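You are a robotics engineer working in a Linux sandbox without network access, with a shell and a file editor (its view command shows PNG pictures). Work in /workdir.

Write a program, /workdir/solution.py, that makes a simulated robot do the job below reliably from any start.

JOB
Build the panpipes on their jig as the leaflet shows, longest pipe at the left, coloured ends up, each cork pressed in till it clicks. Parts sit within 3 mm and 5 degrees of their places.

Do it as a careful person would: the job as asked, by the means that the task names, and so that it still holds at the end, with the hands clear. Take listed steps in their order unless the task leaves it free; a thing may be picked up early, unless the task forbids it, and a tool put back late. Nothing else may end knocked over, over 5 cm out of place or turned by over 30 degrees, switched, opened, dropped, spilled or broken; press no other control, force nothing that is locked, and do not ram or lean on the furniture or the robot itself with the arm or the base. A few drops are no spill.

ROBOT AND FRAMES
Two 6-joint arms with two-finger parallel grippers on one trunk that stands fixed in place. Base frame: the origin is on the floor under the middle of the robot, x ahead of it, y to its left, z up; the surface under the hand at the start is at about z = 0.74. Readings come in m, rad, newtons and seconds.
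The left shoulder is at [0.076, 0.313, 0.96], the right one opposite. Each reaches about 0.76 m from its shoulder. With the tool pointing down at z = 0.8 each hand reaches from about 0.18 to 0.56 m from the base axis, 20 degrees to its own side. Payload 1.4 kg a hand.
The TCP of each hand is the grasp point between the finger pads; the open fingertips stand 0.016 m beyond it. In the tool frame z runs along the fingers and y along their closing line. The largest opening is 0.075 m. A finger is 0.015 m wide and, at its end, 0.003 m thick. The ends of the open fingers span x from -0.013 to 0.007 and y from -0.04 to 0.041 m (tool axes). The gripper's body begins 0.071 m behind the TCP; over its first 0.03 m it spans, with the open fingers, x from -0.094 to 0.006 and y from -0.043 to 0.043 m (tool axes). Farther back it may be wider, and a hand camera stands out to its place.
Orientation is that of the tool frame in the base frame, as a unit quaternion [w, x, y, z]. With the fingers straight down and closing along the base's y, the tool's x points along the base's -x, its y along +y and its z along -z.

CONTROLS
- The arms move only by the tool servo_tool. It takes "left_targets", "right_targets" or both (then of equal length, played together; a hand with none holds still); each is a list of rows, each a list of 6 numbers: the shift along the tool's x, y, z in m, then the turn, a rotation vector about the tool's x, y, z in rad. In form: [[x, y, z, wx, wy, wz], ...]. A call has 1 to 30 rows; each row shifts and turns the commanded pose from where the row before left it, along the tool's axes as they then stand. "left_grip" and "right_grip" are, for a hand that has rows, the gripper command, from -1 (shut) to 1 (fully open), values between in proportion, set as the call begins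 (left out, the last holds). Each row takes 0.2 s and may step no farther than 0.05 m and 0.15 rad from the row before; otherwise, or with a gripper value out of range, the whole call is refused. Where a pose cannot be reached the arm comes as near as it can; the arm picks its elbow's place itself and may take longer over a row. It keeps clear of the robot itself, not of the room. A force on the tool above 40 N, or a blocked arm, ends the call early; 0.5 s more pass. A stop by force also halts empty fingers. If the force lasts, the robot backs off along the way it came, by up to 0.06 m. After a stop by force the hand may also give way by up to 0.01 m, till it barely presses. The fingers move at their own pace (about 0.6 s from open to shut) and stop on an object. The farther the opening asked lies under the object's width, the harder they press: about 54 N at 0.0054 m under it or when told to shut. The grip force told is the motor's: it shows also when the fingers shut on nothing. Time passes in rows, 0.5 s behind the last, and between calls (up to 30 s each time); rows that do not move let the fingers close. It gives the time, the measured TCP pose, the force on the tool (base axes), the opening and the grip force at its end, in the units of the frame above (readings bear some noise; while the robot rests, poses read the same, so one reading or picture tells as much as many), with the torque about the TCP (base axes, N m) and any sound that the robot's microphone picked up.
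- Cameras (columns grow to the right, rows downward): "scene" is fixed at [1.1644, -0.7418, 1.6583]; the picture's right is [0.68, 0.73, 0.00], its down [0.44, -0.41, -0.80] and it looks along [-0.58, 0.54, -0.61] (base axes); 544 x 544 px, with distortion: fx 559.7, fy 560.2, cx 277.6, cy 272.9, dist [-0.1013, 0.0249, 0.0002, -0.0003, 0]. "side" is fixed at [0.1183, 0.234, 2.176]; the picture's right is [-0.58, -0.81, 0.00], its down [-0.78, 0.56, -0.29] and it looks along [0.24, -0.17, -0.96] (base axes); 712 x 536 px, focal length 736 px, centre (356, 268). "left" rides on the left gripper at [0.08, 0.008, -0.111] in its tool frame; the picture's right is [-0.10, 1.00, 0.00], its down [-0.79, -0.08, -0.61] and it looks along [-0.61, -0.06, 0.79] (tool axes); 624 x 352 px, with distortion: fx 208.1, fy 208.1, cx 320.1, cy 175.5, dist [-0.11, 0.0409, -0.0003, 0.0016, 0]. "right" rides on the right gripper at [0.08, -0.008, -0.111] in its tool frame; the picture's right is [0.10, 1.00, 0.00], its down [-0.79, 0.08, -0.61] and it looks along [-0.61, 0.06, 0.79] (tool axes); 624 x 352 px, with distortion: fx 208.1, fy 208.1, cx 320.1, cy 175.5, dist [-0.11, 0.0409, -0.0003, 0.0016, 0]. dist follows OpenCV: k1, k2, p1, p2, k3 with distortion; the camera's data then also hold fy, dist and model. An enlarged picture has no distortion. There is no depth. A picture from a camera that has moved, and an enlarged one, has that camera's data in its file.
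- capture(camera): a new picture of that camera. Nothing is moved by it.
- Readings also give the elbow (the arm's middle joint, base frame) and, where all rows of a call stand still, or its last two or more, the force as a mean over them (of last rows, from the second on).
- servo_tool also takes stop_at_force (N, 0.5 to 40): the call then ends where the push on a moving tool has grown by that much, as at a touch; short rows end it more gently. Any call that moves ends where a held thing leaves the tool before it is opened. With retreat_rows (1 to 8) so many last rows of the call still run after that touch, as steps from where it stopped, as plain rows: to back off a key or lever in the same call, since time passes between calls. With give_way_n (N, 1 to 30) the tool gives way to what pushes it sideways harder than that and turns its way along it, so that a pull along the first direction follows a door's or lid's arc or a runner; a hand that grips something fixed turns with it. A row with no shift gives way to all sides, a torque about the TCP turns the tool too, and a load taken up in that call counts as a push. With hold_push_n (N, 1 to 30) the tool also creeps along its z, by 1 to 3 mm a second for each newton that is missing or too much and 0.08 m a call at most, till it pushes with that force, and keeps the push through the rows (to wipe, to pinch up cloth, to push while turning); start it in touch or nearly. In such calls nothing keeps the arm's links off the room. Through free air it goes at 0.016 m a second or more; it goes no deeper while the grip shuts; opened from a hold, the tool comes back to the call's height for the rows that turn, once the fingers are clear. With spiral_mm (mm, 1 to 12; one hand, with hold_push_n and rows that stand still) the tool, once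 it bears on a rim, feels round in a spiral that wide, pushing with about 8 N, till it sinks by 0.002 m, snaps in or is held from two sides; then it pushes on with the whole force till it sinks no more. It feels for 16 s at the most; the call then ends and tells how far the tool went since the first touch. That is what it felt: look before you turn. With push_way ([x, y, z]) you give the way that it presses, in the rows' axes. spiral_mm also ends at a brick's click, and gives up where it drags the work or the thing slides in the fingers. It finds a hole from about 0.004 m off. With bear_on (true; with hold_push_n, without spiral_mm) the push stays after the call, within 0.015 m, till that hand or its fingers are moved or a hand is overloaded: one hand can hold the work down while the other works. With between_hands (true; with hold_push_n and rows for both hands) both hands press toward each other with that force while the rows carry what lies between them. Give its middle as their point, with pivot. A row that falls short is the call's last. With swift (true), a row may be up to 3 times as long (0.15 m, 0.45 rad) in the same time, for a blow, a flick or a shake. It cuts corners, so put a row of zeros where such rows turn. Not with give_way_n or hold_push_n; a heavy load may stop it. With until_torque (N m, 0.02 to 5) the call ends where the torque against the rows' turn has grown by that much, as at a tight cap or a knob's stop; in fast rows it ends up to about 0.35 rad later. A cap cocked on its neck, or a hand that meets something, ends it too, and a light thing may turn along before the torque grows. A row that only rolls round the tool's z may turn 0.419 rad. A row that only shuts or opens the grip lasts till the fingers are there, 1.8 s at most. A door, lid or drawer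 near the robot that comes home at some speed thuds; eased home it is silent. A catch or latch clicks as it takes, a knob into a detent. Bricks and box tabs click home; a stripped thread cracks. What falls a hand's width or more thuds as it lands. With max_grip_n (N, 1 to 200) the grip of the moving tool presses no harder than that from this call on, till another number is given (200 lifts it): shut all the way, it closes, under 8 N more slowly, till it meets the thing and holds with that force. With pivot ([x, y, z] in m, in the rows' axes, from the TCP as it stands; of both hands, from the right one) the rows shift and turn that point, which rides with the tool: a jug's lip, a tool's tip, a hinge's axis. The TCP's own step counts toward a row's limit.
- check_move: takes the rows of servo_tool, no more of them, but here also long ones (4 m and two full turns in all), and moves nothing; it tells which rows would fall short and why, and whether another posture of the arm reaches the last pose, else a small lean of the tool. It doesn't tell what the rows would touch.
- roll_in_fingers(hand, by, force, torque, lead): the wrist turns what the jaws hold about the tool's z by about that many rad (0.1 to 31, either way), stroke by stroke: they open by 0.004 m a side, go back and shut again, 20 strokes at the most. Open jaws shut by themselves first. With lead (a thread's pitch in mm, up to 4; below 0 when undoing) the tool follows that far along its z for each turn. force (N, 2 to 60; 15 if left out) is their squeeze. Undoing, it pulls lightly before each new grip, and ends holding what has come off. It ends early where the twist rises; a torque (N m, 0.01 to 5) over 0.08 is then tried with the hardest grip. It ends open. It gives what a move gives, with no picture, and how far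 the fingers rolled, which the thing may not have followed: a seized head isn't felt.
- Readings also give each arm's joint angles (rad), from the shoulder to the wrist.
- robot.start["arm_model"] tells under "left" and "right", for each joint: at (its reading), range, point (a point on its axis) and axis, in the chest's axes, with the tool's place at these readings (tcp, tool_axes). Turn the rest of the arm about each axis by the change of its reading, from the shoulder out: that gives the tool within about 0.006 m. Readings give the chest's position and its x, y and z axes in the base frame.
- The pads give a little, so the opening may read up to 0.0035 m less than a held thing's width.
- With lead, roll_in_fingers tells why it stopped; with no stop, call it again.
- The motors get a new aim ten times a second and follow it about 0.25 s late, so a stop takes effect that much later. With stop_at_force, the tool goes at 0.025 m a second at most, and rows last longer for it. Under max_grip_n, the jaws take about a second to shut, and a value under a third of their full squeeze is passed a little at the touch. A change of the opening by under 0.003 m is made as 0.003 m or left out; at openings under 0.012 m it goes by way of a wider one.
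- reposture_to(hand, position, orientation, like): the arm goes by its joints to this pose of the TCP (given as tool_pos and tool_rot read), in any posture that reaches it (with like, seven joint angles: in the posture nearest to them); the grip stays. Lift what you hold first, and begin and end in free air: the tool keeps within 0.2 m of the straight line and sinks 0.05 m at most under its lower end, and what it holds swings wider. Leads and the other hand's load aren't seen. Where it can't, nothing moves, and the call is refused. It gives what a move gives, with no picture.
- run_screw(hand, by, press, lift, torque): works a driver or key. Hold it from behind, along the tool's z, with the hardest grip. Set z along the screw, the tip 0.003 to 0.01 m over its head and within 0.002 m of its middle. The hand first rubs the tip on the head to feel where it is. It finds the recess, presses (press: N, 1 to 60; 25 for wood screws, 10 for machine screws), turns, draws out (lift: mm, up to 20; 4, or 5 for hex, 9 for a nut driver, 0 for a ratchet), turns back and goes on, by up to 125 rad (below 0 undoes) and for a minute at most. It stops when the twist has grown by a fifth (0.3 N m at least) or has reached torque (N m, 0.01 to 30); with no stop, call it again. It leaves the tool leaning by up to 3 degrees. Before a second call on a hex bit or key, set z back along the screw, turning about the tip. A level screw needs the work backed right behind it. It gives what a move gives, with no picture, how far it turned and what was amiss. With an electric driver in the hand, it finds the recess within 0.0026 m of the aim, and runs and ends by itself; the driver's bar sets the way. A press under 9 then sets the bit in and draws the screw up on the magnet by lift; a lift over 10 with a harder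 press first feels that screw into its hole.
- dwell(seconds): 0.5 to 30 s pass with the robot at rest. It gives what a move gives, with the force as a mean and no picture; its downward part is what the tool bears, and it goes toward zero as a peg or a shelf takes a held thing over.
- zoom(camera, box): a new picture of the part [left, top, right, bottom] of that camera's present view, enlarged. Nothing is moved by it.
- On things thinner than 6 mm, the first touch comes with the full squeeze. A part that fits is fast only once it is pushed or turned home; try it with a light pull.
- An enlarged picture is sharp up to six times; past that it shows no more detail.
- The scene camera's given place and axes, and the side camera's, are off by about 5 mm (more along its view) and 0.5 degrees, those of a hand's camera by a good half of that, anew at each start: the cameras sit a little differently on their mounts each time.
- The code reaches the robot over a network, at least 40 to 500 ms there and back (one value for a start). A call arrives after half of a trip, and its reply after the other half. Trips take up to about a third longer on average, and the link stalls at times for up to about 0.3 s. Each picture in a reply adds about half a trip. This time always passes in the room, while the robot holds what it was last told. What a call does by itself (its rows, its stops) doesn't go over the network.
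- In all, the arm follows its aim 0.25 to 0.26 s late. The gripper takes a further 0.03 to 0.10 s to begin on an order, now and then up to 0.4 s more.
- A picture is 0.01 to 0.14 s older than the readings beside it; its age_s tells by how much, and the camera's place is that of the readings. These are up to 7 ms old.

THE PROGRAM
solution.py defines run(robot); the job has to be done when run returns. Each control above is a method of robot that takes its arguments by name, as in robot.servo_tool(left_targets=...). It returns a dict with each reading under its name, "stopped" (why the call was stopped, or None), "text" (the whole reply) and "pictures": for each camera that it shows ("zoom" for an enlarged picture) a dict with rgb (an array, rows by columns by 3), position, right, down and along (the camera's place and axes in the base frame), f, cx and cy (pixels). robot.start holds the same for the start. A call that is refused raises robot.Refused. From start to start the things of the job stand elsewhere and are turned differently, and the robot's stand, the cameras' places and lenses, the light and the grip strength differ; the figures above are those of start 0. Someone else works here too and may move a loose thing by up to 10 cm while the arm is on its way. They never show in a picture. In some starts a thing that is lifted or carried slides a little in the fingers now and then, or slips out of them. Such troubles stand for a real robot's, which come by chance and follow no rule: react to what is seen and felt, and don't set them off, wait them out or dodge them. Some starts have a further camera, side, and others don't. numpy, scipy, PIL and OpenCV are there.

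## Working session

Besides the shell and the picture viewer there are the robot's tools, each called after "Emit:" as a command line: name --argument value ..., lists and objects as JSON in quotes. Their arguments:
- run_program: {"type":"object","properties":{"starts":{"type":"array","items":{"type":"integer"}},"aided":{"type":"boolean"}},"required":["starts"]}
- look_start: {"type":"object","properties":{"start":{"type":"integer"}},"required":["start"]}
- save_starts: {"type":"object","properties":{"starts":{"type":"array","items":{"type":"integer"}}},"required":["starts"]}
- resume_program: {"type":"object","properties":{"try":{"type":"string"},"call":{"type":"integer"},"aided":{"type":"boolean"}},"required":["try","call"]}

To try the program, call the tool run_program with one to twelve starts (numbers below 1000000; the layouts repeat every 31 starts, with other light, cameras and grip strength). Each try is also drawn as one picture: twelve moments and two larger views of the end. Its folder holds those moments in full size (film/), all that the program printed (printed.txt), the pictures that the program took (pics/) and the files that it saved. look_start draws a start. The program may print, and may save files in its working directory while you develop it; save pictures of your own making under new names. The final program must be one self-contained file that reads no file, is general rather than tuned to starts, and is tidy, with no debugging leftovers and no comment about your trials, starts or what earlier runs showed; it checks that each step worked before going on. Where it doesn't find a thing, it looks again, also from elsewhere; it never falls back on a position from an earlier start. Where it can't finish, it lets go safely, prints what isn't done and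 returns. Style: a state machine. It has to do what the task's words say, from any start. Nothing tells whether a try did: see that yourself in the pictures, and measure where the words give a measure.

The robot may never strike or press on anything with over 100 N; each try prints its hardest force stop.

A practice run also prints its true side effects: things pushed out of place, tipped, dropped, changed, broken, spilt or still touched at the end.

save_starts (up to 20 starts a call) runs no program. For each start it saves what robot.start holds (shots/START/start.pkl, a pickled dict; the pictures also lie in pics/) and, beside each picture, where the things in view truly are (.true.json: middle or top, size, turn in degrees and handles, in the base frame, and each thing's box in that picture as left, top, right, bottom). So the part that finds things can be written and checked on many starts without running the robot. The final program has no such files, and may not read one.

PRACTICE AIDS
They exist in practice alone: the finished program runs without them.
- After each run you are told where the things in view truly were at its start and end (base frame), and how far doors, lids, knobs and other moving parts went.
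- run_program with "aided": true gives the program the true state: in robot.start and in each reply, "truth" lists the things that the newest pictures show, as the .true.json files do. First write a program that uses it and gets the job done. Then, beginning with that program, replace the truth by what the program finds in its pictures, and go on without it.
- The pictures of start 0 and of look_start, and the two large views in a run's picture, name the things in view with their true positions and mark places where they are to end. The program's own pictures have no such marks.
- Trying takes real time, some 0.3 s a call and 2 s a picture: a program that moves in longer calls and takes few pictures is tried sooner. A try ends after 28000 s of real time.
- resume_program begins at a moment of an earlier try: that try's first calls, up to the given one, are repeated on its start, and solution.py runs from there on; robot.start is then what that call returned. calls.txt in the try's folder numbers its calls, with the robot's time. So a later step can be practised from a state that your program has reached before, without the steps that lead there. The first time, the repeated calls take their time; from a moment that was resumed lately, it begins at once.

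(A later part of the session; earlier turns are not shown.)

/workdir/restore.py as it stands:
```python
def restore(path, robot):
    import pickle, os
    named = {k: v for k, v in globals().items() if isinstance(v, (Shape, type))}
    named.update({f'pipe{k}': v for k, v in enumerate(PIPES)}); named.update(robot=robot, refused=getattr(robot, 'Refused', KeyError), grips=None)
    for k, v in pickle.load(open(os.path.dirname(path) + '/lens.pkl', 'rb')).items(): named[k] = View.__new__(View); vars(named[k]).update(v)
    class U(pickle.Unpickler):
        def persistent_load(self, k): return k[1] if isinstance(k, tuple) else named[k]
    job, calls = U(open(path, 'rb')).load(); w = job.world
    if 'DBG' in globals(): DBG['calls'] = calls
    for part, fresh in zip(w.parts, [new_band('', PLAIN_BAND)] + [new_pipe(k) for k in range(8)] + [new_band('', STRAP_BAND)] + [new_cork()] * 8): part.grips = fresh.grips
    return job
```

```bash
cd /workdir && ls && wc -l src/* && cat build.sh && cat src/80_job.py
```

```text
__pycache__
ba.py
build.sh
debug.py
dev.py
e1.py
ed.py
jigm.py
kin.py
kinfit.py
mont.py
objm.py
old
ortho.py
ov.py
pics
plantest.py
restore.py
runs
scenes.py
shots
solution.py
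src
start0
t.py
v
  114 src/10_math.py
  165 src/20_shape.py
  107 src/25_arm.py
  113 src/30_things.py
  305 src/40_vision.py
  128 src/50_belief.py
  215 src/60_planning.py
  183 src/70_control.py
  195 src/75_world.py
   90 src/78_moves.py
  376 src/80_job.py
    8 src/90_run.py
 1999 total
#!/bin/bash
# usage: build.sh            -> final program
#        build.sh dev [line] -> with hooks, and an extra line such as STOP=... or RESUME=...
cd /workdir; cat src/[0-9]*.py > solution.py
if [ "$1" = dev ]; then sed -e '/^RESTORE$/{r restore.py' -e 'd}' debug.py >> solution.py; echo "$2" >> solution.py; fi
python3 -m py_compile solution.py && python3 -m pyflakes solution.py 2>/dev/null
true


# ---------------------------------------------------------------- the job

GRIP_FORCE, PRESS_FORCES = 30, np.arange(4.0, 35.0, 3.0)
JIG_ZONE, BACK_ZONE = (0.33, 0.64, -0.18, 0.32), (0.6, 0.95, -0.25, 0.38)
LEFT_ZONE, RIGHT_ZONE = (0.21, 0.76, 0.0, 0.54), (0.21, 0.76, -0.42, 0.1)
SEARCH_SPOTS = [(x, y) for x in (0.48, 0.32, 0.64) for y in (-0.12, 0.1, -0.32, 0.32)]
NUDGED = spread((1.5, 1.5, 0.3), (0.3, 0.3, 3))
RETRY_OFFSETS = np.array([(0, 0, 0), (0, 0, 0), (1, 0, 0), (-1, 0, 0), (0, 1, 0), (0, -1, 0)]) * MM
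PLACE_TOLERANCE, TURN_TOLERANCE = 2.2 * MM, 3.5 * DEG
MOST_MISHAPS = 10


def in_hand(part, shifts, turns):
    """A covariance that is given in the tool's axes, for a part that is held."""
    return carry_spread(spread(shifts, turns), inv(part.local))


def misplacement(part, berth):
    """How far the ends of a part are from their places in a berth, and by what angle it leans."""
    poses = inv(berth.pose) @ part.pose @ part.turns
    ends = np.array([part.shape.low, part.shape.high]) * ((0, 0, 1) if len(part.turns) > 2 else (0, 1, 0))
    return np.linalg.norm(apply(poses, ends) - ends, axis=-1).max(1).min(), angle_between(poses[0, :3, 2], EZ)


class Job:
    """The state machine. Each state is a method that returns the name of the next state, or None at the end."""

    def __init__(self, robot):
        self.world = w = World(robot)
        self.refused = robot.Refused
        self.steps = [([part], w.homes[part]) for part in [w.plain] + w.pipes[3::-1] + w.pipes[4:] + [w.strap]]
        self.steps += [(w.corks, mouth) for mouth in w.mouths]
        self.state, self.mishaps, self.trouble = "survey", 0, None
        self.move = self.seat = self.sought = None

    def advance(self):
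        try:
            self.state = getattr(self, self.state)()
        except (Mishap, self.refused) as trouble:
            self.mishaps, self.trouble = self.mishaps + 1, str(trouble)
            self.state = None if self.state == "finish" else "recover" if self.mishaps < MOST_MISHAPS else "finish"

    def open_steps(self):
        return [(parts, berth) for parts, berth in self.steps if not any(part.berth is berth for part in parts)]

    def undone(self):
        w = self.world
        return ([f"{parts[0].name} is not on the {berth.base.name}" for parts, berth in self.open_steps()]
                + [f"the cork in {cork.parent.name} has not clicked" for cork in w.corks if cork.placed and not cork.clicked])

    # ------------------------------------------------------------ looking

    def park(self, arm):
        side = SIDE[arm.hand]
        T = pose(tool_rotation(side * 20 * DEG, 15 * DEG), (0.25, 0.42 * side, 1.03))
        if norm(arm.pose[:3, 3] - T[:3, 3]) > 0.03:
            arm.travel(T, self.world.space(arm))

    def look_at(self, points, subjects=(), distance=0.22, arm=None):
        """Take a picture of the points from a new place, with the nearer arm."""
        w = self.world
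        arm = arm or min((a for a in w.arms if not a.load), key=lambda a: norm(arm_base(a.hand) - points.mean(0)))
        if not w.other(arm).load:
            self.park(w.other(arm))
        arm.travel(w.vantage(arm, points, subjects, distance), w.space(arm))
        view = arm.picture(points, 0.03)
        w.measure_all(view, (w.jig, w.stand, w.block))
        return view

    def survey(self):
        """Look over the table from above with both hands' cameras."""
        w = self.world
        for arm in w.arms:
            side = SIDE[arm.hand]
            arm.travel(pose(tool_rotation(-12 * side * DEG, 25 * DEG), (0.27, 0.04 + 0.2 * side, 1.08)), w.space(arm))
        for arm in w.arms:
            w.measure_fingers(arm.picture(arm.fingertips(), 0.03), arm)
        for arm, zone, things in ((w.left, JIG_ZONE, [w.jig]), (w.right, JIG_ZONE, [w.jig]),
                                  (w.left, LEFT_ZONE, [w.stand, w.plain, w.strap]), (w.right, RIGHT_ZONE, [w.block, w.plain, w.strap]),
                                  (w.left, BACK_ZONE, [w.leaflet]), (w.right, BACK_ZONE, [w.leaflet])):
            view = arm.picture(corners_of(zone, 0.25 * (zone is BACK_ZONE)))
            for thing in things:
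                w.measure(view, thing) if thing.known else w.find(view, thing, zone)
        return "choose"

    def count_corks(self):
        """Look round the block for the corks, from up to three sides."""
        w = self.world
        region = around(w.block.middle, 0.14)
        for turn in range(3):
            view = self.look_at(corners_of(region), w.corks, 0.26) if turn else w.right.picture(corners_of(region))
            w.measure_all(view, [w.block] + w.corks)
            if w.locate(view, w.corks, region):
                break
        return "choose"

    def search(self):
        """Look for a thing where it was last seen, then all over the table."""
        w, thing = self.world, self.sought
        spots = ([thing.last_seen[:2]] * 2 if thing.last_seen is not None else []) + SEARCH_SPOTS * 2
        for spot in spots:
            region = around(spot, 0.13)
            if w.locate(self.look_at(corners_of(region), distance=0.28), [thing], region):
                return "choose"
        self.trouble = f"the {thing.name} is not to be found"
        return "finish"

    def choose(self):
        """Decide what comes next."""
        w = self.world
        self.sought = next((t for t in (w.jig, w.stand, w.block, w.plain, w.strap) if not t.known), None)
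        if self.sought:
            return "search"
        if self.move is None:
            self.move = NO_MOVE
            return "count_corks"
        if not self.open_steps():
            return "inspect" if all(cork.clicked for cork in w.corks) else "press"
        parts, berth = self.open_steps()[0]
        loose = [part for part in parts if part.known and not part.placed]
        self.move = plan_move(w, loose, berth) if loose else NO_MOVE
        if self.move.arm:
            return "approach"
        self.sought = next((part for part in parts if not part.known), None)
        if self.sought:
            return "search"
        raise Mishap(f"no hand can take the {parts[0].name}")

    # ------------------------------------------------------------ taking a part

    def approach(self):
        """Bring the open fingers over the part, and make sure that it is still there."""
        w = self.world
        _, arm, part, hold, width, _ = self.move
        opening, expected = width + PICK_PLAY, part.pose
        self.park(w.other(arm))
        arm.travel(raised(part.pose @ hold, 0.04), w.space(arm, max(opening, arm.gap)), opening=opening, max_grip_n=200)
        for height in (0.02, 0.007):
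            view = arm.picture(np.vstack([part.corners(), arm.fingertips()]), 0.02)
            w.measure_fingers(view, arm)
            w.measure_all(view, [part.parent] if part.parent else (w.jig, w.stand, w.block))
            if not w.measure(view, part, None if part.parent else carry_spread(NUDGED, pose(part.pose[:3, :3].T))):
                w.forget(part.parent if part.parent and not w.measure(view, part.parent) else part)
                self.sought = part
                return "search" if part.local is None else "choose"
            if not np.isfinite(w.space(arm, opening - 2, [part], alone=True).cost(part.pose @ hold, PICK_RISES, least=0)):
                raise Mishap(f"the fingers have no room at the {part.name}")
            arm.glide(raised(part.pose @ hold, height), 1.0, 0.006)
        return "grasp"

    def grasp(self):
        """Shut the fingers on the part and lift it."""
        w = self.world
        _, arm, part, hold, width, _ = self.move
        arm.glide(part.pose @ hold, 1.0, 0.004)
        arm.set_fingers(0, max_grip_n=GRIP_FORCE)
        if abs(arm.gap - (width - 1)) > 2.5:
            raise Mishap(f"the fingers did not close on the {part.name}")
        rise = (part.berth.rises if part.berth else PICK_RISES)[-1]
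        w.put(part, arm.tool, inv(arm.pose) @ part.pose, np.eye(6))
        w.belief.restart(part, in_hand(part, (0.8, 0.6, 0.8), (0.7, 1.5, 1.0)))
        arm.load, start = part, arm.pose
        for share in (0.35, 1.0):
            arm.glide(raised(start, share * rise), stride=0.006, tries=1)
        self.check_hold()
        return "carry"

    def check_hold(self):
        """Make sure that the part is still between the fingers, and see how it sits there."""
        w = self.world
        _, arm, part, _, width, _ = self.move
        if arm.gap < width - 4 or arm.gap < 1:
            raise Mishap(f"the {part.name} has slipped out of the fingers")
        view = arm.picture(np.vstack([part.corners(), arm.fingertips()]))
        w.measure_fingers(view, arm)
        if not any(w.measure(view, part, in_hand(part, np.array((3, 0.4, 3)) * size, np.array((1, 4, 1)) * size)) for size in (1, 3)):
            raise Mishap(f"the {part.name} is not seen in the fingers")

    # ------------------------------------------------------------ putting it in

    def seat_pose(self, height=0.0):
        berth = self.move.berth
        return raised(berth.pose @ self.seat, height)

    def tool_goal(self, height, offset=np.zeros(3)):
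        return shift(offset) @ self.seat_pose(height) @ inv(self.move.part.local)

    def marks(self, passage):
        """A gate's marks in the part's own frame."""
        return apply(inv(self.seat), passage.marks)

    def zone(self, passage):
        """The points round a gate that have to be seen."""
        centres = apply(raised(self.move.berth.pose, passage.height), passage.marks)
        return (centres[:, None] + list(itertools.product((-0.012, 0.012), repeat=3))).reshape(-1, 3)

    def carry(self):
        """Take the part to above its berth, and let the other hand's camera watch."""
        w = self.world
        _, arm, part, _, width, berth = self.move
        space = w.space(arm, width + RELEASE_PLAY, alone=True)
        costs = space.cost(berth.pose @ part.turns @ inv(part.local), berth.rises, least=-0.001)
        if not np.isfinite(costs.min()):
            return "set_aside"
        self.seat = part.turns[costs.argmin()]
        self.park(w.other(arm))
        arm.travel(self.tool_goal(berth.entry + 0.014), w.space(arm))
        self.check_hold()
        if berth.gates:
            watcher = w.other(arm)
            points = np.vstack([self.zone(passage) for passage in berth.gates])
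            watcher.travel(w.vantage(watcher, points, [part, berth.base, w.jig], 0.2, arm.camera.pose[:3, 3]), w.space(watcher))
        return "insert"

    def set_aside(self):
        """The part sits badly in the fingers: find a spare berth for it, to take it anew."""
        w = self.world
        _, arm, part, _, width, _ = self.move
        space = w.space(arm, width + RELEASE_PLAY, alone=True)
        berths = spare_berths(w, part, 150)
        costs = [space.cost(berth.pose @ part.turns @ inv(part.local), berth.rises).min() for berth in berths]
        if not np.isfinite(min(costs)):
            raise Mishap(f"there is no place to put the {part.name} down")
        self.move = self.move._replace(berth=berths[np.argmin(costs)])
        return "carry"

    def watch(self, passage):
        """Measure the part against its berth with both cameras."""
        w = self.world
        _, arm, part, _, _, berth = self.move
        w.belief.loosen(part, in_hand(part, 0.1, 0.1))
        seen = False
        for eye in (arm, w.other(arm)):
            points = np.vstack([self.zone(passage), part.corners()]) if eye is arm else self.zone(passage)
            view = eye.picture(points, 0.015 if part in w.corks else 0.03)
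            w.measure_all(view, w.landmarks(berth))
            seen |= w.measure(view, part, in_hand(part, (2, 0.3, 2), (0.7, 3, 0.7)) if eye is arm else None)
        if not seen:
            raise Mishap(f"the {part.name} is not seen over its place")

    def height_at(self, passage):
        """How far the highest of a gate's marks is above its place in the seat."""
        marks = self.marks(passage)
        return (apply(self.move.part.pose, marks) - apply(self.seat_pose(), marks))[:, 2].max()

    def pass_gate(self, passage, stop):
        """Line the part up above a gate and lower it through; where it rests on the rim, lift it and try anew."""
        arm, part = self.move.arm, self.move.part
        for offset in RETRY_OFFSETS + passage.offset:
            for above in (0.006, 0.0025):
                points = apply(part.local, self.marks(passage))
                arm.glide(self.tool_goal(passage.height + above, offset), 0.9, 0.004, points, tries=2)
                self.watch(passage) if above > 0.003 else None
            for below in (0.001, 0.004):
                arm.line(self.tool_goal(max(passage.height - below, stop), offset), 0.002, points.mean(0))
            self.watch(passage)
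            if self.height_at(passage) < passage.height - 0.0018:
                return
        raise Mishap(f"the {part.name} does not go in")

    def insert(self):
        """Lower the part through its gates, down to its seat."""
        w = self.world
        _, arm, part, _, _, berth = self.move
        stop = 0.0015 if part in w.corks and berth.final else -0.0012
        if not berth.gates:
            arm.glide(self.tool_goal(0.006), 1.5, 0.004)
            arm.line(self.tool_goal(stop), 0.002)
            return "release"
        self.watch(berth.gates[0])
        for passage in berth.gates:
            self.pass_gate(passage, stop)
        while self.height_at(passage) > stop + 0.002:
            height = max(self.height_at(passage) - 0.01, stop)
            arm.line(self.tool_goal(height), 0.003, apply(part.local, self.marks(passage)).mean(0))
            if self.height_at(passage) > height + 0.0035:
                raise Mishap(f"the {part.name} sticks on its way down")
            if height == stop:
                break
        return "release"

    def release(self):
        """Let go, draw the hand out upward, and look whether the part sits where it should."""
        w = self.world
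        _, arm, part, _, width, berth = self.move
        arm.set_fingers(width + RELEASE_PLAY, max_grip_n=200)
        arm.load = None
        if berth.base:
            w.seat(part, berth)
        else:
            w.put_on_table(part, berth.seat, spread((2, 2, 0.15), (0.08, 0.08, 3)))
        arm.glide(raised(arm.pose, 0.035), stride=0.006, tries=1)
        if not berth.base:
            return "choose"
        views = [eye.picture(part.corners(), 0.02) for eye in (arm, w.other(arm))]
        if not self.verify(part, views) and not self.verify(part, [self.look_at(part.corners(), [part])]):
            w.forget(part)
            raise Mishap(f"the {part.name} is not seen in its place")
        if part.berth is None:
            raise Mishap(f"the {part.name} does not sit right")
        self.mishaps = 0 if berth.final else self.mishaps
        return "choose"

    def verify(self, part, views):
        """Measure a part in its berth; if it is out of place there, it loses the berth. Tells whether it was seen."""
        w, seen = self.world, False
        for view in views:
            w.measure_all(view, [thing for thing in w.landmarks(part.berth) if thing is not part])
            seen |= w.measure(view, part, spread((1, 1, 3), (1, 1, 0.5)))
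        distance, angle = misplacement(part, part.berth)
        if seen and (distance > PLACE_TOLERANCE + 0.003 * (part in w.corks and not part.clicked) or angle > TURN_TOLERANCE):
            part.berth = None
        return seen

    # ------------------------------------------------------------ finishing

    def press(self):
        """Press a cork home with the shut fingertips, till it clicks."""
        w = self.world
        cork = min((cork for cork in w.corks if not cork.clicked), key=lambda cork: w.mouths.index(cork.berth))
        cost, arm, hold, point = plan_press(w, cork)
        if not np.isfinite(cost):
            raise Mishap("no hand can press the cork")
        self.park(w.other(arm))
        arm.travel(raised(cork.pose @ hold, 0.015), w.space(arm), opening=0, max_grip_n=200)
        view = arm.picture(np.vstack([cork.corners(), cork.parent.corners()]), 0.02)
        w.measure_fingers(view, arm)
        w.measure_all(view, w.landmarks(cork.berth))
        arm.glide(raised(cork.pose @ hold, 0.004), 1.0, 0.004, [point])
        cork.clicked = arm.bear_down(cork.pose @ hold, point, PRESS_FORCES)
        arm.glide(raised(cork.pose @ hold, 0.015), tries=1)
        if not cork.clicked:
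            raise Mishap(f"the cork in {cork.parent.name} does not click")
        self.mishaps = 0
        return "choose"

    def inspect(self):
        """Look over the finished panpipes with each camera."""
        w = self.world
        points = np.vstack([part.corners() for part in w.parts])
        for arm in w.arms:
            view = self.look_at(points, w.parts, 0.25, arm)
            for part in w.parts:
                if part.placed:
                    self.verify(part, [view])
        if self.open_steps():
            raise Mishap("a part is out of place")
        return "finish"

    def recover(self):
        """Draw back upward, and go on from what the fingers still hold."""
        w = self.world
        arm, part = self.move.arm if self.move else None, self.move.part if self.move else None
        if arm and arm.load and (arm.gap < self.move.width - 4 or arm.gap < 1):
            w.forget(part)
            arm.load = None
        if arm and not arm.load and self.move.width and arm.gap < self.move.width + 3:
            arm.set_fingers(self.move.width + PICK_PLAY, max_grip_n=200)
        for each in w.arms:
            for _ in range(8):
                if w.space(each).clearance(each.chain.q[None])[0] > 0.01:
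                    break
                each.glide(raised(each.pose, 0.02), stride=0.005, tries=1)
        if arm and arm.load:
            return "carry"
        if part and part.known and not part.placed and not w.measure(self.look_at(part.corners(), [part]), part, NUDGED):
            w.forget(part)
        return "choose"

    def finish(self):
        """Put down what is still held, and take the hands away."""
        for arm in self.world.arms:
            self.park(arm)
        return None
```

```bash
cd /workdir && cat src/00* src/10_math.py src/20_shape.py src/25_arm.py src/30_things.py
```

```text
import collections
import copy
import functools
import itertools

import cv2
import numpy as np
from scipy import linalg, ndimage
from scipy.spatial import ConvexHull
from scipy.spatial.transform import Rotation

MM = 0.001
DEG = np.pi / 180
EX, EY, EZ = np.eye(3)
RANDOM = np.random.default_rng(0)


# ---------------------------------------------------------------- rigid motions

def unit(v):
    v = np.asarray(v, float)
    return v / np.maximum(np.linalg.norm(v, axis=-1, keepdims=True), 1e-12)


def norm(v):
    return float(np.linalg.norm(v))


def rot(vector):
    return cv2.Rodrigues(np.asarray(vector, float))[0]


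def rot_vector(R):
    return Rotation.from_matrix(R).as_rotvec()


def rot_between(a, b):
    """The shortest rotation that takes direction a to direction b."""
    axis = np.cross(a, b)
    return rot(unit(axis) * np.arctan2(norm(axis), np.dot(a, b)))


def pose(R=np.eye(3), p=(0, 0, 0)):
    T = np.eye(4)
    T[:3, :3], T[:3, 3] = R, p
    return T


def spins(axis, angles):
    """Poses (..., 4, 4) that turn about one axis by each of the angles."""
    K, angles = np.zeros((4, 4)), np.asarray(angles, float)[..., None, None]
    K[:3, :3] = np.cross(np.eye(3), axis)
    return np.eye(4) + np.sin(angles) * K + (1 - np.cos(angles)) * (K @ K)


def flat_pose(x, y, z, yaw):
    return pose(rot(EZ * yaw), (x, y, z))


def shift(v):
    return pose(p=v)


def raised(T, height):
    return shift(EZ * height) @ T


def inv(T):
    return pose(T[:3, :3].T, -T[:3, :3].T @ T[:3, 3])


def apply(T, points):
    """Points moved by a pose; with a stack of poses, one set of points for each."""
    if T.ndim > 2:
        return points @ np.swapaxes(T[..., :3, :3], -1, -2) + T[..., None, :3, 3]
    return np.asarray(points, float) @ T[:3, :3].T + T[:3, 3]


def to_pose(step):
    """Pose of a six-vector: shift, then rotation vector."""
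    return pose(rot(step[3:]), step[:3])


def to_step(T):
    return np.r_[T[:3, 3], rot_vector(T[:3, :3])]


def blend(A, B, share):
    """The pose that lies this share of the straight way from A to B."""
    return pose(A[:3, :3] @ rot(share * rot_vector(A[:3, :3].T @ B[:3, :3])), A[:3, 3] + share * (B[:3, 3] - A[:3, 3]))


def adjoint(T):
    """Maps a small step from the frame T into the frame in which T is given."""
    R, p = T[:3, :3], T[:3, 3]
    return np.block([[R, np.cross(p, R.T).T], [np.zeros((3, 3)), R]])


def spread(shifts, turns):
    """Covariance of a step, from standard deviations in mm and degrees."""
    return np.diag(np.r_[np.ones(3) * shifts * MM, np.ones(3) * turns * DEG] ** 2)


def carry_spread(cov, T):
    A = adjoint(T)
    return A @ cov @ A.T


def yaw_of(v):
    return float(np.arctan2(v[1], v[0]))


def angle_between(a, b):
    return float(np.arctan2(norm(np.cross(a, b)), np.dot(a, b)))


# ---------------------------------------------------------------- shapes

PAINTED = 2


class Shape:
    """A rigid thing: convex solids, balls that fill it, and samples of the edges that show in pictures.

    Sizes are given in mm. An edge sample is a row of: centre, tangent, the normals of the two faces
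    that meet there, rounding radius, kind (+-1 for a cylinder's outline, or PAINTED), weight.
    tint weighs the logarithms of red, green and blue so that the thing stands out from the table by 1.
    """

    def __init__(self, step=2.5, tint=None):
        self.step, self.tint = step, tint
        self.edges = np.zeros((0, 15))
        self.planes, self.first_plane = np.zeros((0, 4)), []
        self.solids = np.zeros((0, 7))
        self.balls = np.zeros((0, 4))
        self.low, self.high = np.full(3, np.inf), np.full(3, -np.inf)

    def _add_edges(self, centres, tangents, n1, n2, radius=0.0, kind=0, weight=1.0):
        if weight > 0:
            n = len(centres)
            vectors = [np.broadcast_to(v, (n, 3)) for v in (centres * MM, tangents, n1, n2)]
            rows = np.hstack(vectors + [np.tile([radius * MM, kind, weight], (n, 1))])
            self.edges = np.vstack([self.edges, rows])

    def line(self, a, b, n1, n2, **how):
        a, b = np.asarray(a, float), np.asarray(b, float)
        n = max(1, int(norm(b - a) / self.step + 0.37))
        self._add_edges(a + np.outer((np.arange(n) + 0.5) / n, b - a), unit(b - a), n1, n2, **how)

    def print_on(self, corners, normal, weight=1.0):
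        """A convex patch of another colour on a face."""
        corners = np.asarray(corners, float)
        for a, b in zip(corners, np.roll(corners, -1, 0)):
            inward = unit(np.cross(normal, b - a))
            inward *= np.sign(inward @ (corners.mean(0) - a))
            self.line(a, b, normal, inward, kind=PAINTED, weight=weight)

    def hull(self, corners):
        corners = np.asarray(corners, float) * MM
        planes = ConvexHull(corners).equations
        planes = planes[np.unique(planes.round(5), axis=0, return_index=True)[1]]
        self.first_plane.append(len(self.planes))
        self.planes = np.vstack([self.planes, planes])
        self.low, self.high = np.minimum(self.low, corners.min(0)), np.maximum(self.high, corners.max(0))
        return self

    def box_edges(self, low, high, rounding, weight=(1, 1, 1), foot=0.4, hollow=False):
        """The edges of an upright box, or of the hollow of a sleeve; weight is by the edges' direction.

        The bottom edges, which lie in shade, count by the factor foot.
        """
        middle, half = (low + high) / 2, (high - low) / 2
        flip = np.array([-1, -1, 1]) if hollow else np.ones(3)
        inner = half - rounding * flip
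        for k, s, t in itertools.product(range(2 if hollow else 3), (-1, 1), (-1, 1)):
            along, n1, n2 = np.eye(3)[k], s * np.eye(3)[k - 1], t * np.eye(3)[k - 2]
            centre = middle + (n1 + n2) * inner
            self.line(centre - along * (half - rounding), centre + along * (half - rounding), n1 * flip, n2 * flip,
                      radius=rounding, weight=weight[k] * (foot if min(n1[2], n2[2]) < 0 else 1))

    def box(self, low, high, rounding=0.0, weight=1.0, foot=0.4):
        low, high = np.minimum(low, high).astype(float), np.maximum(low, high).astype(float)
        middle, half = (low + high) / 2, (high - low) / 2
        self.box_edges(low, high, rounding, [weight] * 3, foot)
        self.solids = np.vstack([self.solids, np.r_[middle, half, 0] * MM])
        return self.hull(middle + np.array(list(itertools.product((-1, 1), repeat=3))) * (half - 0.3 * rounding))

    def circle(self, x, y, z, r, n1=(0, 1), n2=(0, 1), weight=1.0):
        """A level circle; the faces' normals are given as (outward, upward)."""
        n = max(8, int(2 * np.pi * r / self.step + 0.37))
        turn = (np.arange(n) + 0.5) * 2 * np.pi / n
        out = np.c_[np.cos(turn), np.sin(turn), np.zeros(n)]
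        self._add_edges(np.array([x, y, z]) + r * out, np.cross(EZ, out),
                        out * n1[0] + EZ * n1[1], out * n2[0] + EZ * n2[1], weight=weight)

    def round(self, x, y, r, low, high, chamfer=(0.0, 0.0), weight=1.0, ends=(1.0, 1.0)):
        """An upright cylinder with chamfers at its bottom and top; ends weighs the edges there."""
        for side in (-1, 1):
            self.line((x, y, low + chamfer[0]), (x, y, high - chamfer[1]), EZ, EZ, radius=r, kind=side, weight=weight)
        rings = []
        for z, c, up, w in zip((low, high), chamfer, (-1, 1), ends):
            slope = unit([1, up]) if c else (0, up)
            self.circle(x, y, z - up * c, r, (1, 0), slope, weight * w)
            if c:
                self.circle(x, y, z, r - c, slope, (0, up), weight * w)
            rings.append((z - up * c / 2, r - 0.1))
        self.solids = np.vstack([self.solids, np.array([x, y, (low + high) / 2, 0, 0, (high - low) / 2, r]) * MM])
        turn = np.arange(16) * np.pi / 8
        return self.hull([(x + q * np.cos(a), y + q * np.sin(a), z) for z, q in rings for a in turn])

    def fill(self, low, high, radius, gap):
        """Balls that stand for a box (or a line) in clearance checks."""
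        axes = [np.linspace(a, b, int(np.ceil(abs(b - a) / gap)) + 1) for a, b in zip(low, high)]
        centres = np.array(list(itertools.product(*axes)))
        self.balls = np.vstack([self.balls, np.c_[centres, np.full(len(centres), radius)] * MM])
        return self

    def corners(self):
        return np.array(list(itertools.product(*zip(self.low, self.high))))

    def outline(self, eye):
        """Edge points, tangents, outward directions (zero at creases), weights and which of them can show."""
        e = self.edges
        centre, tangent, n1, n2 = e[:, 0:3], e[:, 3:6], e[:, 6:9], e[:, 9:12]
        radius, kind, weight = e[:, 12:13], e[:, 13:14], e[:, 14]
        view = unit(eye - centre)
        facing = (n1 * view).sum(1)
        front1, front2 = facing > 0, (n2 * view).sum(1) > 0
        across, bisector = unit(np.cross(tangent, view)), unit(n1 + n2)
        tube, painted = np.abs(kind[:, 0]) == 1, kind[:, 0] == PAINTED
        rim = ~painted & (tube | (front1 != front2))
        outward = across * np.where(tube[:, None], kind, np.sign((across * bisector).sum(1, keepdims=True)))
        points = centre + radius * np.where(rim[:, None], outward, bisector)
        crease = (kind[:, 0] == 0) & front1 & front2 & (radius[:, 0] < 1.3 * MM)
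        weight = weight * np.where(painted, np.clip(3 * facing - 0.5, 0, 1), np.where(rim, 1, 0.35))
        outward = np.where(painted[:, None], n2, outward * rim[:, None])
        return points, tangent, outward, weight, rim | crease | (painted & (weight > 0))

    def hides(self, points, eye, margin):
        """Which points the solids, grown by margin, hide from the eye."""
        normals, offsets = self.planes[:, :3], self.planes[:, 3] - margin
        at_point, at_eye = points @ normals.T + offsets, eye @ normals.T + offsets
        cut = at_point / np.where(at_point == at_eye, 1e-12, at_point - at_eye)
        enter = np.maximum.reduceat(np.where(at_point > 0, np.where(at_eye > 0, 2, cut), 0), self.first_plane, 1)
        leave = np.minimum.reduceat(np.where((at_point <= 0) & (at_eye > 0), cut, 1), self.first_plane, 1)
        return (enter < leave).any(1)

    def distance(self, points):
        """Each point's distance from the boxes and cylinders; negative inside."""
        beyond = np.abs(points[:, None] - self.solids[:, :3]) - self.solids[:, 3:6]
        x, y, z = beyond[..., 0], beyond[..., 1], beyond[..., 2]
        level = np.hypot(np.maximum(x, 0), np.maximum(y, 0)) + np.minimum(np.maximum(x, y), 0) - self.solids[:, 6]
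        return (np.hypot(np.maximum(level, 0), np.maximum(z, 0)) + np.minimum(np.maximum(level, z), 0)).min(1)


def hidden(points, eye, bodies, margin=0.0):
    """Which points one of the bodies (shape, pose) hides from the eye."""
    result = np.zeros(len(points), bool)
    rays = points - eye
    for shape, T in bodies:
        middle = apply(T, (shape.low + shape.high) / 2) - eye
        nearest = rays * np.clip(rays @ middle / (rays * rays).sum(1), 0, 1)[:, None]
        near = ~result & (np.linalg.norm(nearest - middle, axis=1) < norm(shape.high - shape.low) / 2 + 3 * MM)
        if near.any():
            back = inv(T)
            result[near] = shape.hides(apply(back, points[near]), apply(back, eye), margin)
    return result


def gaps_to(shape, poses, bodies):
    """For each of a shape's poses: its least distance from the bodies, below zero where it would lie inside one."""
    centres = apply(poses, shape.balls[:, :3]).reshape(-1, 3)
    gaps = np.full(len(centres), 1.0)
    for body, T in bodies:
        local = apply(inv(T), centres)
        near = np.flatnonzero(((local > body.low - 0.05) & (local < body.high + 0.05)).all(1))
        if len(near):
            gaps[near] = np.minimum(gaps[near], body.distance(local[near]))
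    return (gaps.reshape(len(poses), -1) - shape.balls[:, 3]).min(1, initial=1.0)


# ---------------------------------------------------------------- the arms' geometry

HANDS = ("left", "right")
SIDE = {"left": 1, "right": -1}
UPPER_ARM, FOREARM, WRIST_LINK, SHOULDER_STEP = 0.264, np.array([0.245, 0, 0.06]), 0.074, 0.02
WRIST_TO_TCP = np.array([0.044, 0, 0.1663])
TOOL_AHEAD = np.array([[0, 0, 1.0], [0, 1, 0], [-1, 0, 0]])
TOOL_DOWN = np.diag([-1.0, 1, -1])
JOINT_LOW = np.array([-1.7, -0.9, 0.30, -1.535, -1.535, -2.059])
JOINT_HIGH = np.array([1.7, 2.059, 2.85, 1.535, 1.535, 2.059])
JOINT_AXES = np.array([EZ, EY, EY, EY, EZ, EX])


def arm_base(hand):
    return np.array([0.06, 0.3 * SIDE[hand], 0.96])


def link_poses(hand, q):
    """The frames of the six joints and of the tool, for joint angles (..., 6) in this file's own signs."""
    offsets = (arm_base(hand), EX * SHOULDER_STEP, EZ * UPPER_ARM, FOREARM, EX * WRIST_LINK, np.zeros(3))
    angles = np.moveaxis(q - np.array([0, 0, np.pi / 2, 0, 0, 0]), -1, 0)
    T, frames = np.eye(4), []
    for offset, axis, angle in zip(offsets, JOINT_AXES, angles):
        T = T @ shift(offset) @ spins(axis, angle)
        frames.append(T)
    return frames + [T @ pose(TOOL_AHEAD, TOOL_AHEAD @ WRIST_TO_TCP)]


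def joint_angles(hand, T, bias=0.0):
    """Joint angles for tool poses (..., 4, 4), and how far (rad) each lies inside the joints' ranges, moved by bias."""
    R = T[..., :3, :3]
    wrist = T[..., :3, 3] - R @ WRIST_TO_TCP - arm_base(hand)
    swing = np.arctan2(wrist[..., 1], wrist[..., 0])
    M = R @ TOOL_AHEAD.T
    c, s = np.cos(swing)[..., None], np.sin(swing)[..., None]
    out, across = c * M[..., 0, :] + s * M[..., 1, :], c * M[..., 1, :] - s * M[..., 0, :]
    pitch = np.arctan2(-M[..., 2, 0], out[..., 0])
    r = np.hypot(wrist[..., 0], wrist[..., 1]) - SHOULDER_STEP - WRIST_LINK * np.cos(pitch)
    z = wrist[..., 2] + WRIST_LINK * np.sin(pitch)
    forearm = norm(FOREARM)
    cosine = (r * r + z * z - UPPER_ARM ** 2 - forearm ** 2) / (2 * UPPER_ARM * forearm)
    bend = np.arccos(np.clip(cosine, -1, 1))
    shoulder = np.arctan2(r, z) - np.arctan2(forearm * np.sin(bend), UPPER_ARM + forearm * np.cos(bend))
    elbow = bend + np.arctan2(FOREARM[2], FOREARM[0])
    q = np.stack([swing, shoulder, elbow, pitch - shoulder - elbow + np.pi / 2,
                  np.arcsin(np.clip(across[..., 0], -1, 1)), np.arctan2(-across[..., 2], across[..., 1])], -1)
    room = np.minimum(q - bias - JOINT_LOW, JOINT_HIGH + bias - q) * [1, 1, 0.6, 1, 1, 1]
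    return q, room.min(-1) - 5 * np.maximum(cosine - 1, 0)


def point_slopes(frames, point):
    """How a point (..., 3) that rides on the tool moves with each joint: (..., 6, 3)."""
    return np.stack([np.cross(F[..., :3, :3] @ axis, point - F[..., :3, 3]) for F, axis in zip(frames, JOINT_AXES)], -2)


def tool_rotation(heading, tilt=0.0, lean=0.0):
    """Fingers down, the camera looking along heading; tilt swings the fingers that way, lean sideways."""
    return rot(EZ * heading) @ rot(EX * lean) @ rot(-EY * tilt) @ TOOL_DOWN


TIP, FINGER_FRONT, FINGER_BACK = 16.0, 6.5, -5.8
# Cuts through a finger: z, how far back it reaches in x, and its inner and outer face in y.
FINGER_CUTS = ((TIP, FINGER_BACK, 0.0, 2.9), (-10.9, -31.3, 0.9, 7.6), (-34.0, -56.0, 2.9, 17.2), (-59.0, -92.0, 4.0, 28.0))


@functools.lru_cache(maxsize=64)
def hand_shape(gap):
    """The gripper with its fingers gap mm apart, in the tool frame."""
    s = Shape(1.5)
    slope = unit([-1, 0, 1])
    for e in (-1, 1):
        cuts = [np.array([(x, e * (gap / 2 + y), z) for x in (FINGER_FRONT, back) for y in (inner, outer)])
                for z, back, inner, outer in FINGER_CUTS]
        for near, far in zip(cuts, cuts[1:]):
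            s.hull(np.vstack([near, far]))
        for near, far in zip(cuts[:2], cuts[1:3]):
            s.line(near[1], far[1], EX, unit([0, e, 0.3]))
            s.line(near[0], far[0], EX, -e * EY, weight=0.3)
            s.line(near[2], far[2], -e * EY, slope, weight=0.6)
        s.line(cuts[0][0], cuts[0][1], EX, EZ, weight=4)
        s.line(cuts[0][0], cuts[0][2], -e * EY, EZ)
        heights, backs, inners, outers = np.array(FINGER_CUTS[::-1]).T
        for z in (14.4, 11, 7, 2, -4, -11, -20, -31, -46):
            back, inner, outer = (np.interp(z, heights, v) for v in (backs, inners, outers))
            r, y = (outer - inner) / 2, e * (gap / 2 + (inner + outer) / 2)
            s.fill((back + 1.2 * r, y, z), (FINGER_FRONT - r, y, z), r, 2.3 * r)
        s.fill((-82, e * (gap / 2 + 18), -60), (-4, e * (gap / 2 + 18), -60), 12, 20)
    s.box((-94, -46, -100), (6, 46, -62), weight=0).fill((-79, -31, -80), (-9, 31, -80), 18, 31)
    s.round(-44, 0, 32, -200, -100, weight=0).fill((-44, 0, -120), (-44, 0, -180), 35, 30)
    return s


def make_links():
    """Rough bodies of the upper arm, the forearm and the wrist, by the number of their joint."""
    upper = Shape().box((-35, -42, -30), (35, 42, 295), weight=0).fill((0, 0, 60), (0, 0, 264), 48, 52)
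    fore = Shape().box((-30, -40, 15), (275, 40, 92), weight=0).fill((20, 0, 52), (245, 0, 52), 46, 45)
    wrist = Shape().box((-32, -40, -32), (108, 40, 92), weight=0).fill((0, 0, 5), (74, 0, 55), 44, 74)
    return {1: upper, 2: fore, 3: wrist}


LINKS = make_links()
CAMERA_STALK = Shape().box((-15, -14, -128), (96, 14, -100), weight=0)
CAMERA_STALK.fill((0, 0, -116), (60, 0, -116), 10, 15).fill((82, -6, -114), (82, 6, -114), 18, 12)
HAND_BULK = Shape().box((-94, -66, -200), (8, 66, -45), weight=0).box((-50, -48, -45), (8, 48, TIP), weight=0)
TRUNK = Shape().box((-150, -420, 700), (175, 420, 870), weight=0).round(0, 0, 45, 870, 2000, weight=0)


# ---------------------------------------------------------------- the things of the job (mm)

TABLE = 0.74
YELLOW, RED, BLUE = (-8.0, 16.0, -8.0), (3.0, -4.8, 1.8), (-2.8, 0.0, 2.8)
PITCH = 21.0
JIG_TOP, SEAT_TOP, LIP_TOP, PEG_TOP, POST_TOP = 20.0, 30.0, 33.4, 50.0, 62.0
BAND_LENGTH, BAND_WIDTH, BAND_HEIGHT, BAND_WALL, TAB_HEIGHT = 174.0, 27.0, 16.0, 3.0, 7.0
PIPE_LENGTHS = (172, 154, 138, 117, 105, 90, 81, 73)
PIPE_RADIUS, BORE = 9.0, 6.45
CORK_HEAD, CORK_STEM = 13.0, 9.0
STAND_TOP, STAND_PEG, BLOCK_TOP = 12.0, 34.0, 18.0
LEAFLET_LEAN = 25 * DEG
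STAND_PEGS = ((52, 0), (52, -52), (52, 52), (0, 52), (0, -52), (-52, 0), (-52, -52), (-52, 52))
BLOCK_HOLES = [(x, y) for x in (-47, 0, 47) for y in (-47, 0, 47) if x or y]


def peg_offset(k):
    """Where peg k (0 is the leftmost) stands along the jig, in mm."""
    return (3.5 - k) * PITCH


def make_jig():
    s = Shape()
    s.box((-34.7, -124, 0), (34.7, 124, JIG_TOP), 2.5, foot=0.15)
    for k in range(8):
        s.round(0, peg_offset(k), 6, JIG_TOP, PEG_TOP, (0, 2), ends=(0.4, 1))
    for e in (-1, 1):
        s.box((-20, e * 83.4, JIG_TOP), (20, e * 108, SEAT_TOP), 1)
        s.box((-20, e * 87.5, SEAT_TOP), (20, e * 92.5, LIP_TOP), 0.7, weight=0.3)
        for f in (-1, 1):
            s.box((f * 14, e * 83.5, SEAT_TOP), (f * 20, e * 87.5, LIP_TOP), 0.7, weight=0.3)
        s.round(0, e * 100, 4.95, SEAT_TOP, POST_TOP, (0, 1), ends=(0.2, 1))
        s.box((-10, e * 124, 0), (10, e * 145, 2), weight=0).round(0, e * 135, 4.5, 2, 5, weight=0)
        s.print_on([(-35.1, e * y, z) for y, z in ((49.8, 4.1), (100.2, 4.1), (100.2, 15.7), (49.8, 15.7))], -EX, 1.4)
    return s


def make_band(tint, tabs):
    """A band, about its middle, with its length along y."""
    s = Shape(2.5, tint)
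    w, l, h, t = BAND_WIDTH / 2, BAND_LENGTH / 2, BAND_HEIGHT / 2, BAND_WALL
    outer, inner = np.array([w, l, h]), np.array([w - t, l - t, h])
    s.box_edges(-outer, outer, 0.8, (3, 1, 3), 0.7)
    s.box_edges(-inner, inner, 0.8, (3, 0.8, 3), 0.7, hollow=True)
    for e in (-1, 1):
        s.box((e * (w - t), -l, -h), (e * w, l, h), 0.8, weight=0).box((-w, e * (l - t), -h), (w, e * l, h), 0.8, weight=0)
        s.fill((e * (w - 4), 4 - l, -4), (e * (w - 4), l - 4, 4), 4, 14)
        if tabs:
            s.box((-7, e * (l - 2), -h), (7, e * 107, TAB_HEIGHT - h), 0.8, weight=1.5, foot=0.7)
            s.fill((-3.5, e * 94, 3.5 - h), (3.5, e * 103.5, 3.5 - h), 3.5, 10)
        x = e * (w + 0.25)
        for z in (-5.5, 5.5):
            s.print_on([(x, -83.5, z - 0.8), (x, 83.5, z - 0.8), (x, 83.5, z + 0.8), (x, -83.5, z + 0.8)], e * EX, 0.3)
        for y in np.arange(-7, 8) * 11.14:
            s.print_on([(x, y - 4.9, 0), (x, y, 4.2), (x, y + 4.9, 0), (x, y, -4.2)], e * EX, 0.5)
    return s


def make_pipe(length):
    """A pipe, about its bottom end, with its coloured ring near the top."""
    s = Shape(2.0, YELLOW)
    s.round(0, 0, PIPE_RADIUS, 0, length, weight=0.6, ends=(2.5, 3))
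    s.circle(0, 0, length, BORE, weight=4)
    s.circle(0, 0, 0, BORE, (0, -1), (0, -1), weight=4)
    for below in (4.8, 12.8):
        s.circle(0, 0, length - below, PIPE_RADIUS, (1, 0), (1, 0), weight=4)
    return s.fill((0, 0, 6), (0, 0, length - 6), PIPE_RADIUS, 9)


def make_cork():
    """A cork, about the underside of its head, with the stem downward."""
    s = Shape(1.2, YELLOW)
    s.round(0, 0, PIPE_RADIUS, 0, CORK_HEAD, (0.8, 0.8)).round(0, 0, 6, -CORK_STEM, 0, (0.8, 0), ends=(1, 0.3))
    return s.fill((0, 0, 6.5), (0, 0, 6.5), 9, 1).fill((0, 0, -4), (0, 0, -4), 6, 1)


def make_stand(pipes=()):
    """The stand with these pipes on it, as one shape."""
    s = Shape(3.0, YELLOW if pipes else None).box((-67, -67, 0), (67, 67, STAND_TOP), 2, weight=0.5, foot=0.3)
    for k, (x, y) in enumerate(STAND_PEGS):
        if k not in pipes:
            s.round(x, y, 4.5, STAND_TOP, STAND_TOP + STAND_PEG, weight=0)
            continue
        top = STAND_TOP + PIPE_LENGTHS[k]
        s.round(x, y, PIPE_RADIUS, STAND_TOP, top, ends=(0.3, 1.5)).fill((x, y, 40), (x, y, top - 25), 9, 60)
        s.circle(x, y, top, BORE, weight=3)
        for below in (4.8, 12.8):
            s.circle(x, y, top - below, PIPE_RADIUS, (1, 0), (1, 0), weight=3)
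    return s


def make_leaflet():
    """The sheet on its easel, about the middle of its lower edge. Its size varies: it is seen by its foot, and given room."""
    s = Shape(5.0, BLUE).box((1, -255, 0), (4, 255, 340), weight=0)
    s.line((0, -210, 0), (0, 210, 0), -EX, -EZ)
    for e in (-1, 1):
        s.line((0, e * 210, 0), (0, e * 210, 70), -EX, e * EY, weight=0.7)
    return s.fill((0, -170, 25), (0, 170, 25), 5, 50)


def make_block():
    s = Shape().box((-65, -65, 0), (65, 65, BLOCK_TOP), 0.3, foot=0.3)
    for x, y in BLOCK_HOLES:
        s.circle(x, y, BLOCK_TOP, 6.6, weight=4)
    return s


JIG, STAND, BLOCK, LEAFLET, CORK = make_jig(), make_stand(), make_block(), make_leaflet(), make_cork()
PLAIN_BAND, STRAP_BAND = make_band(RED, False), make_band(BLUE, True)
PIPES = [make_pipe(length) for length in PIPE_LENGTHS]cat: 'src/00*': No such file or directory
```

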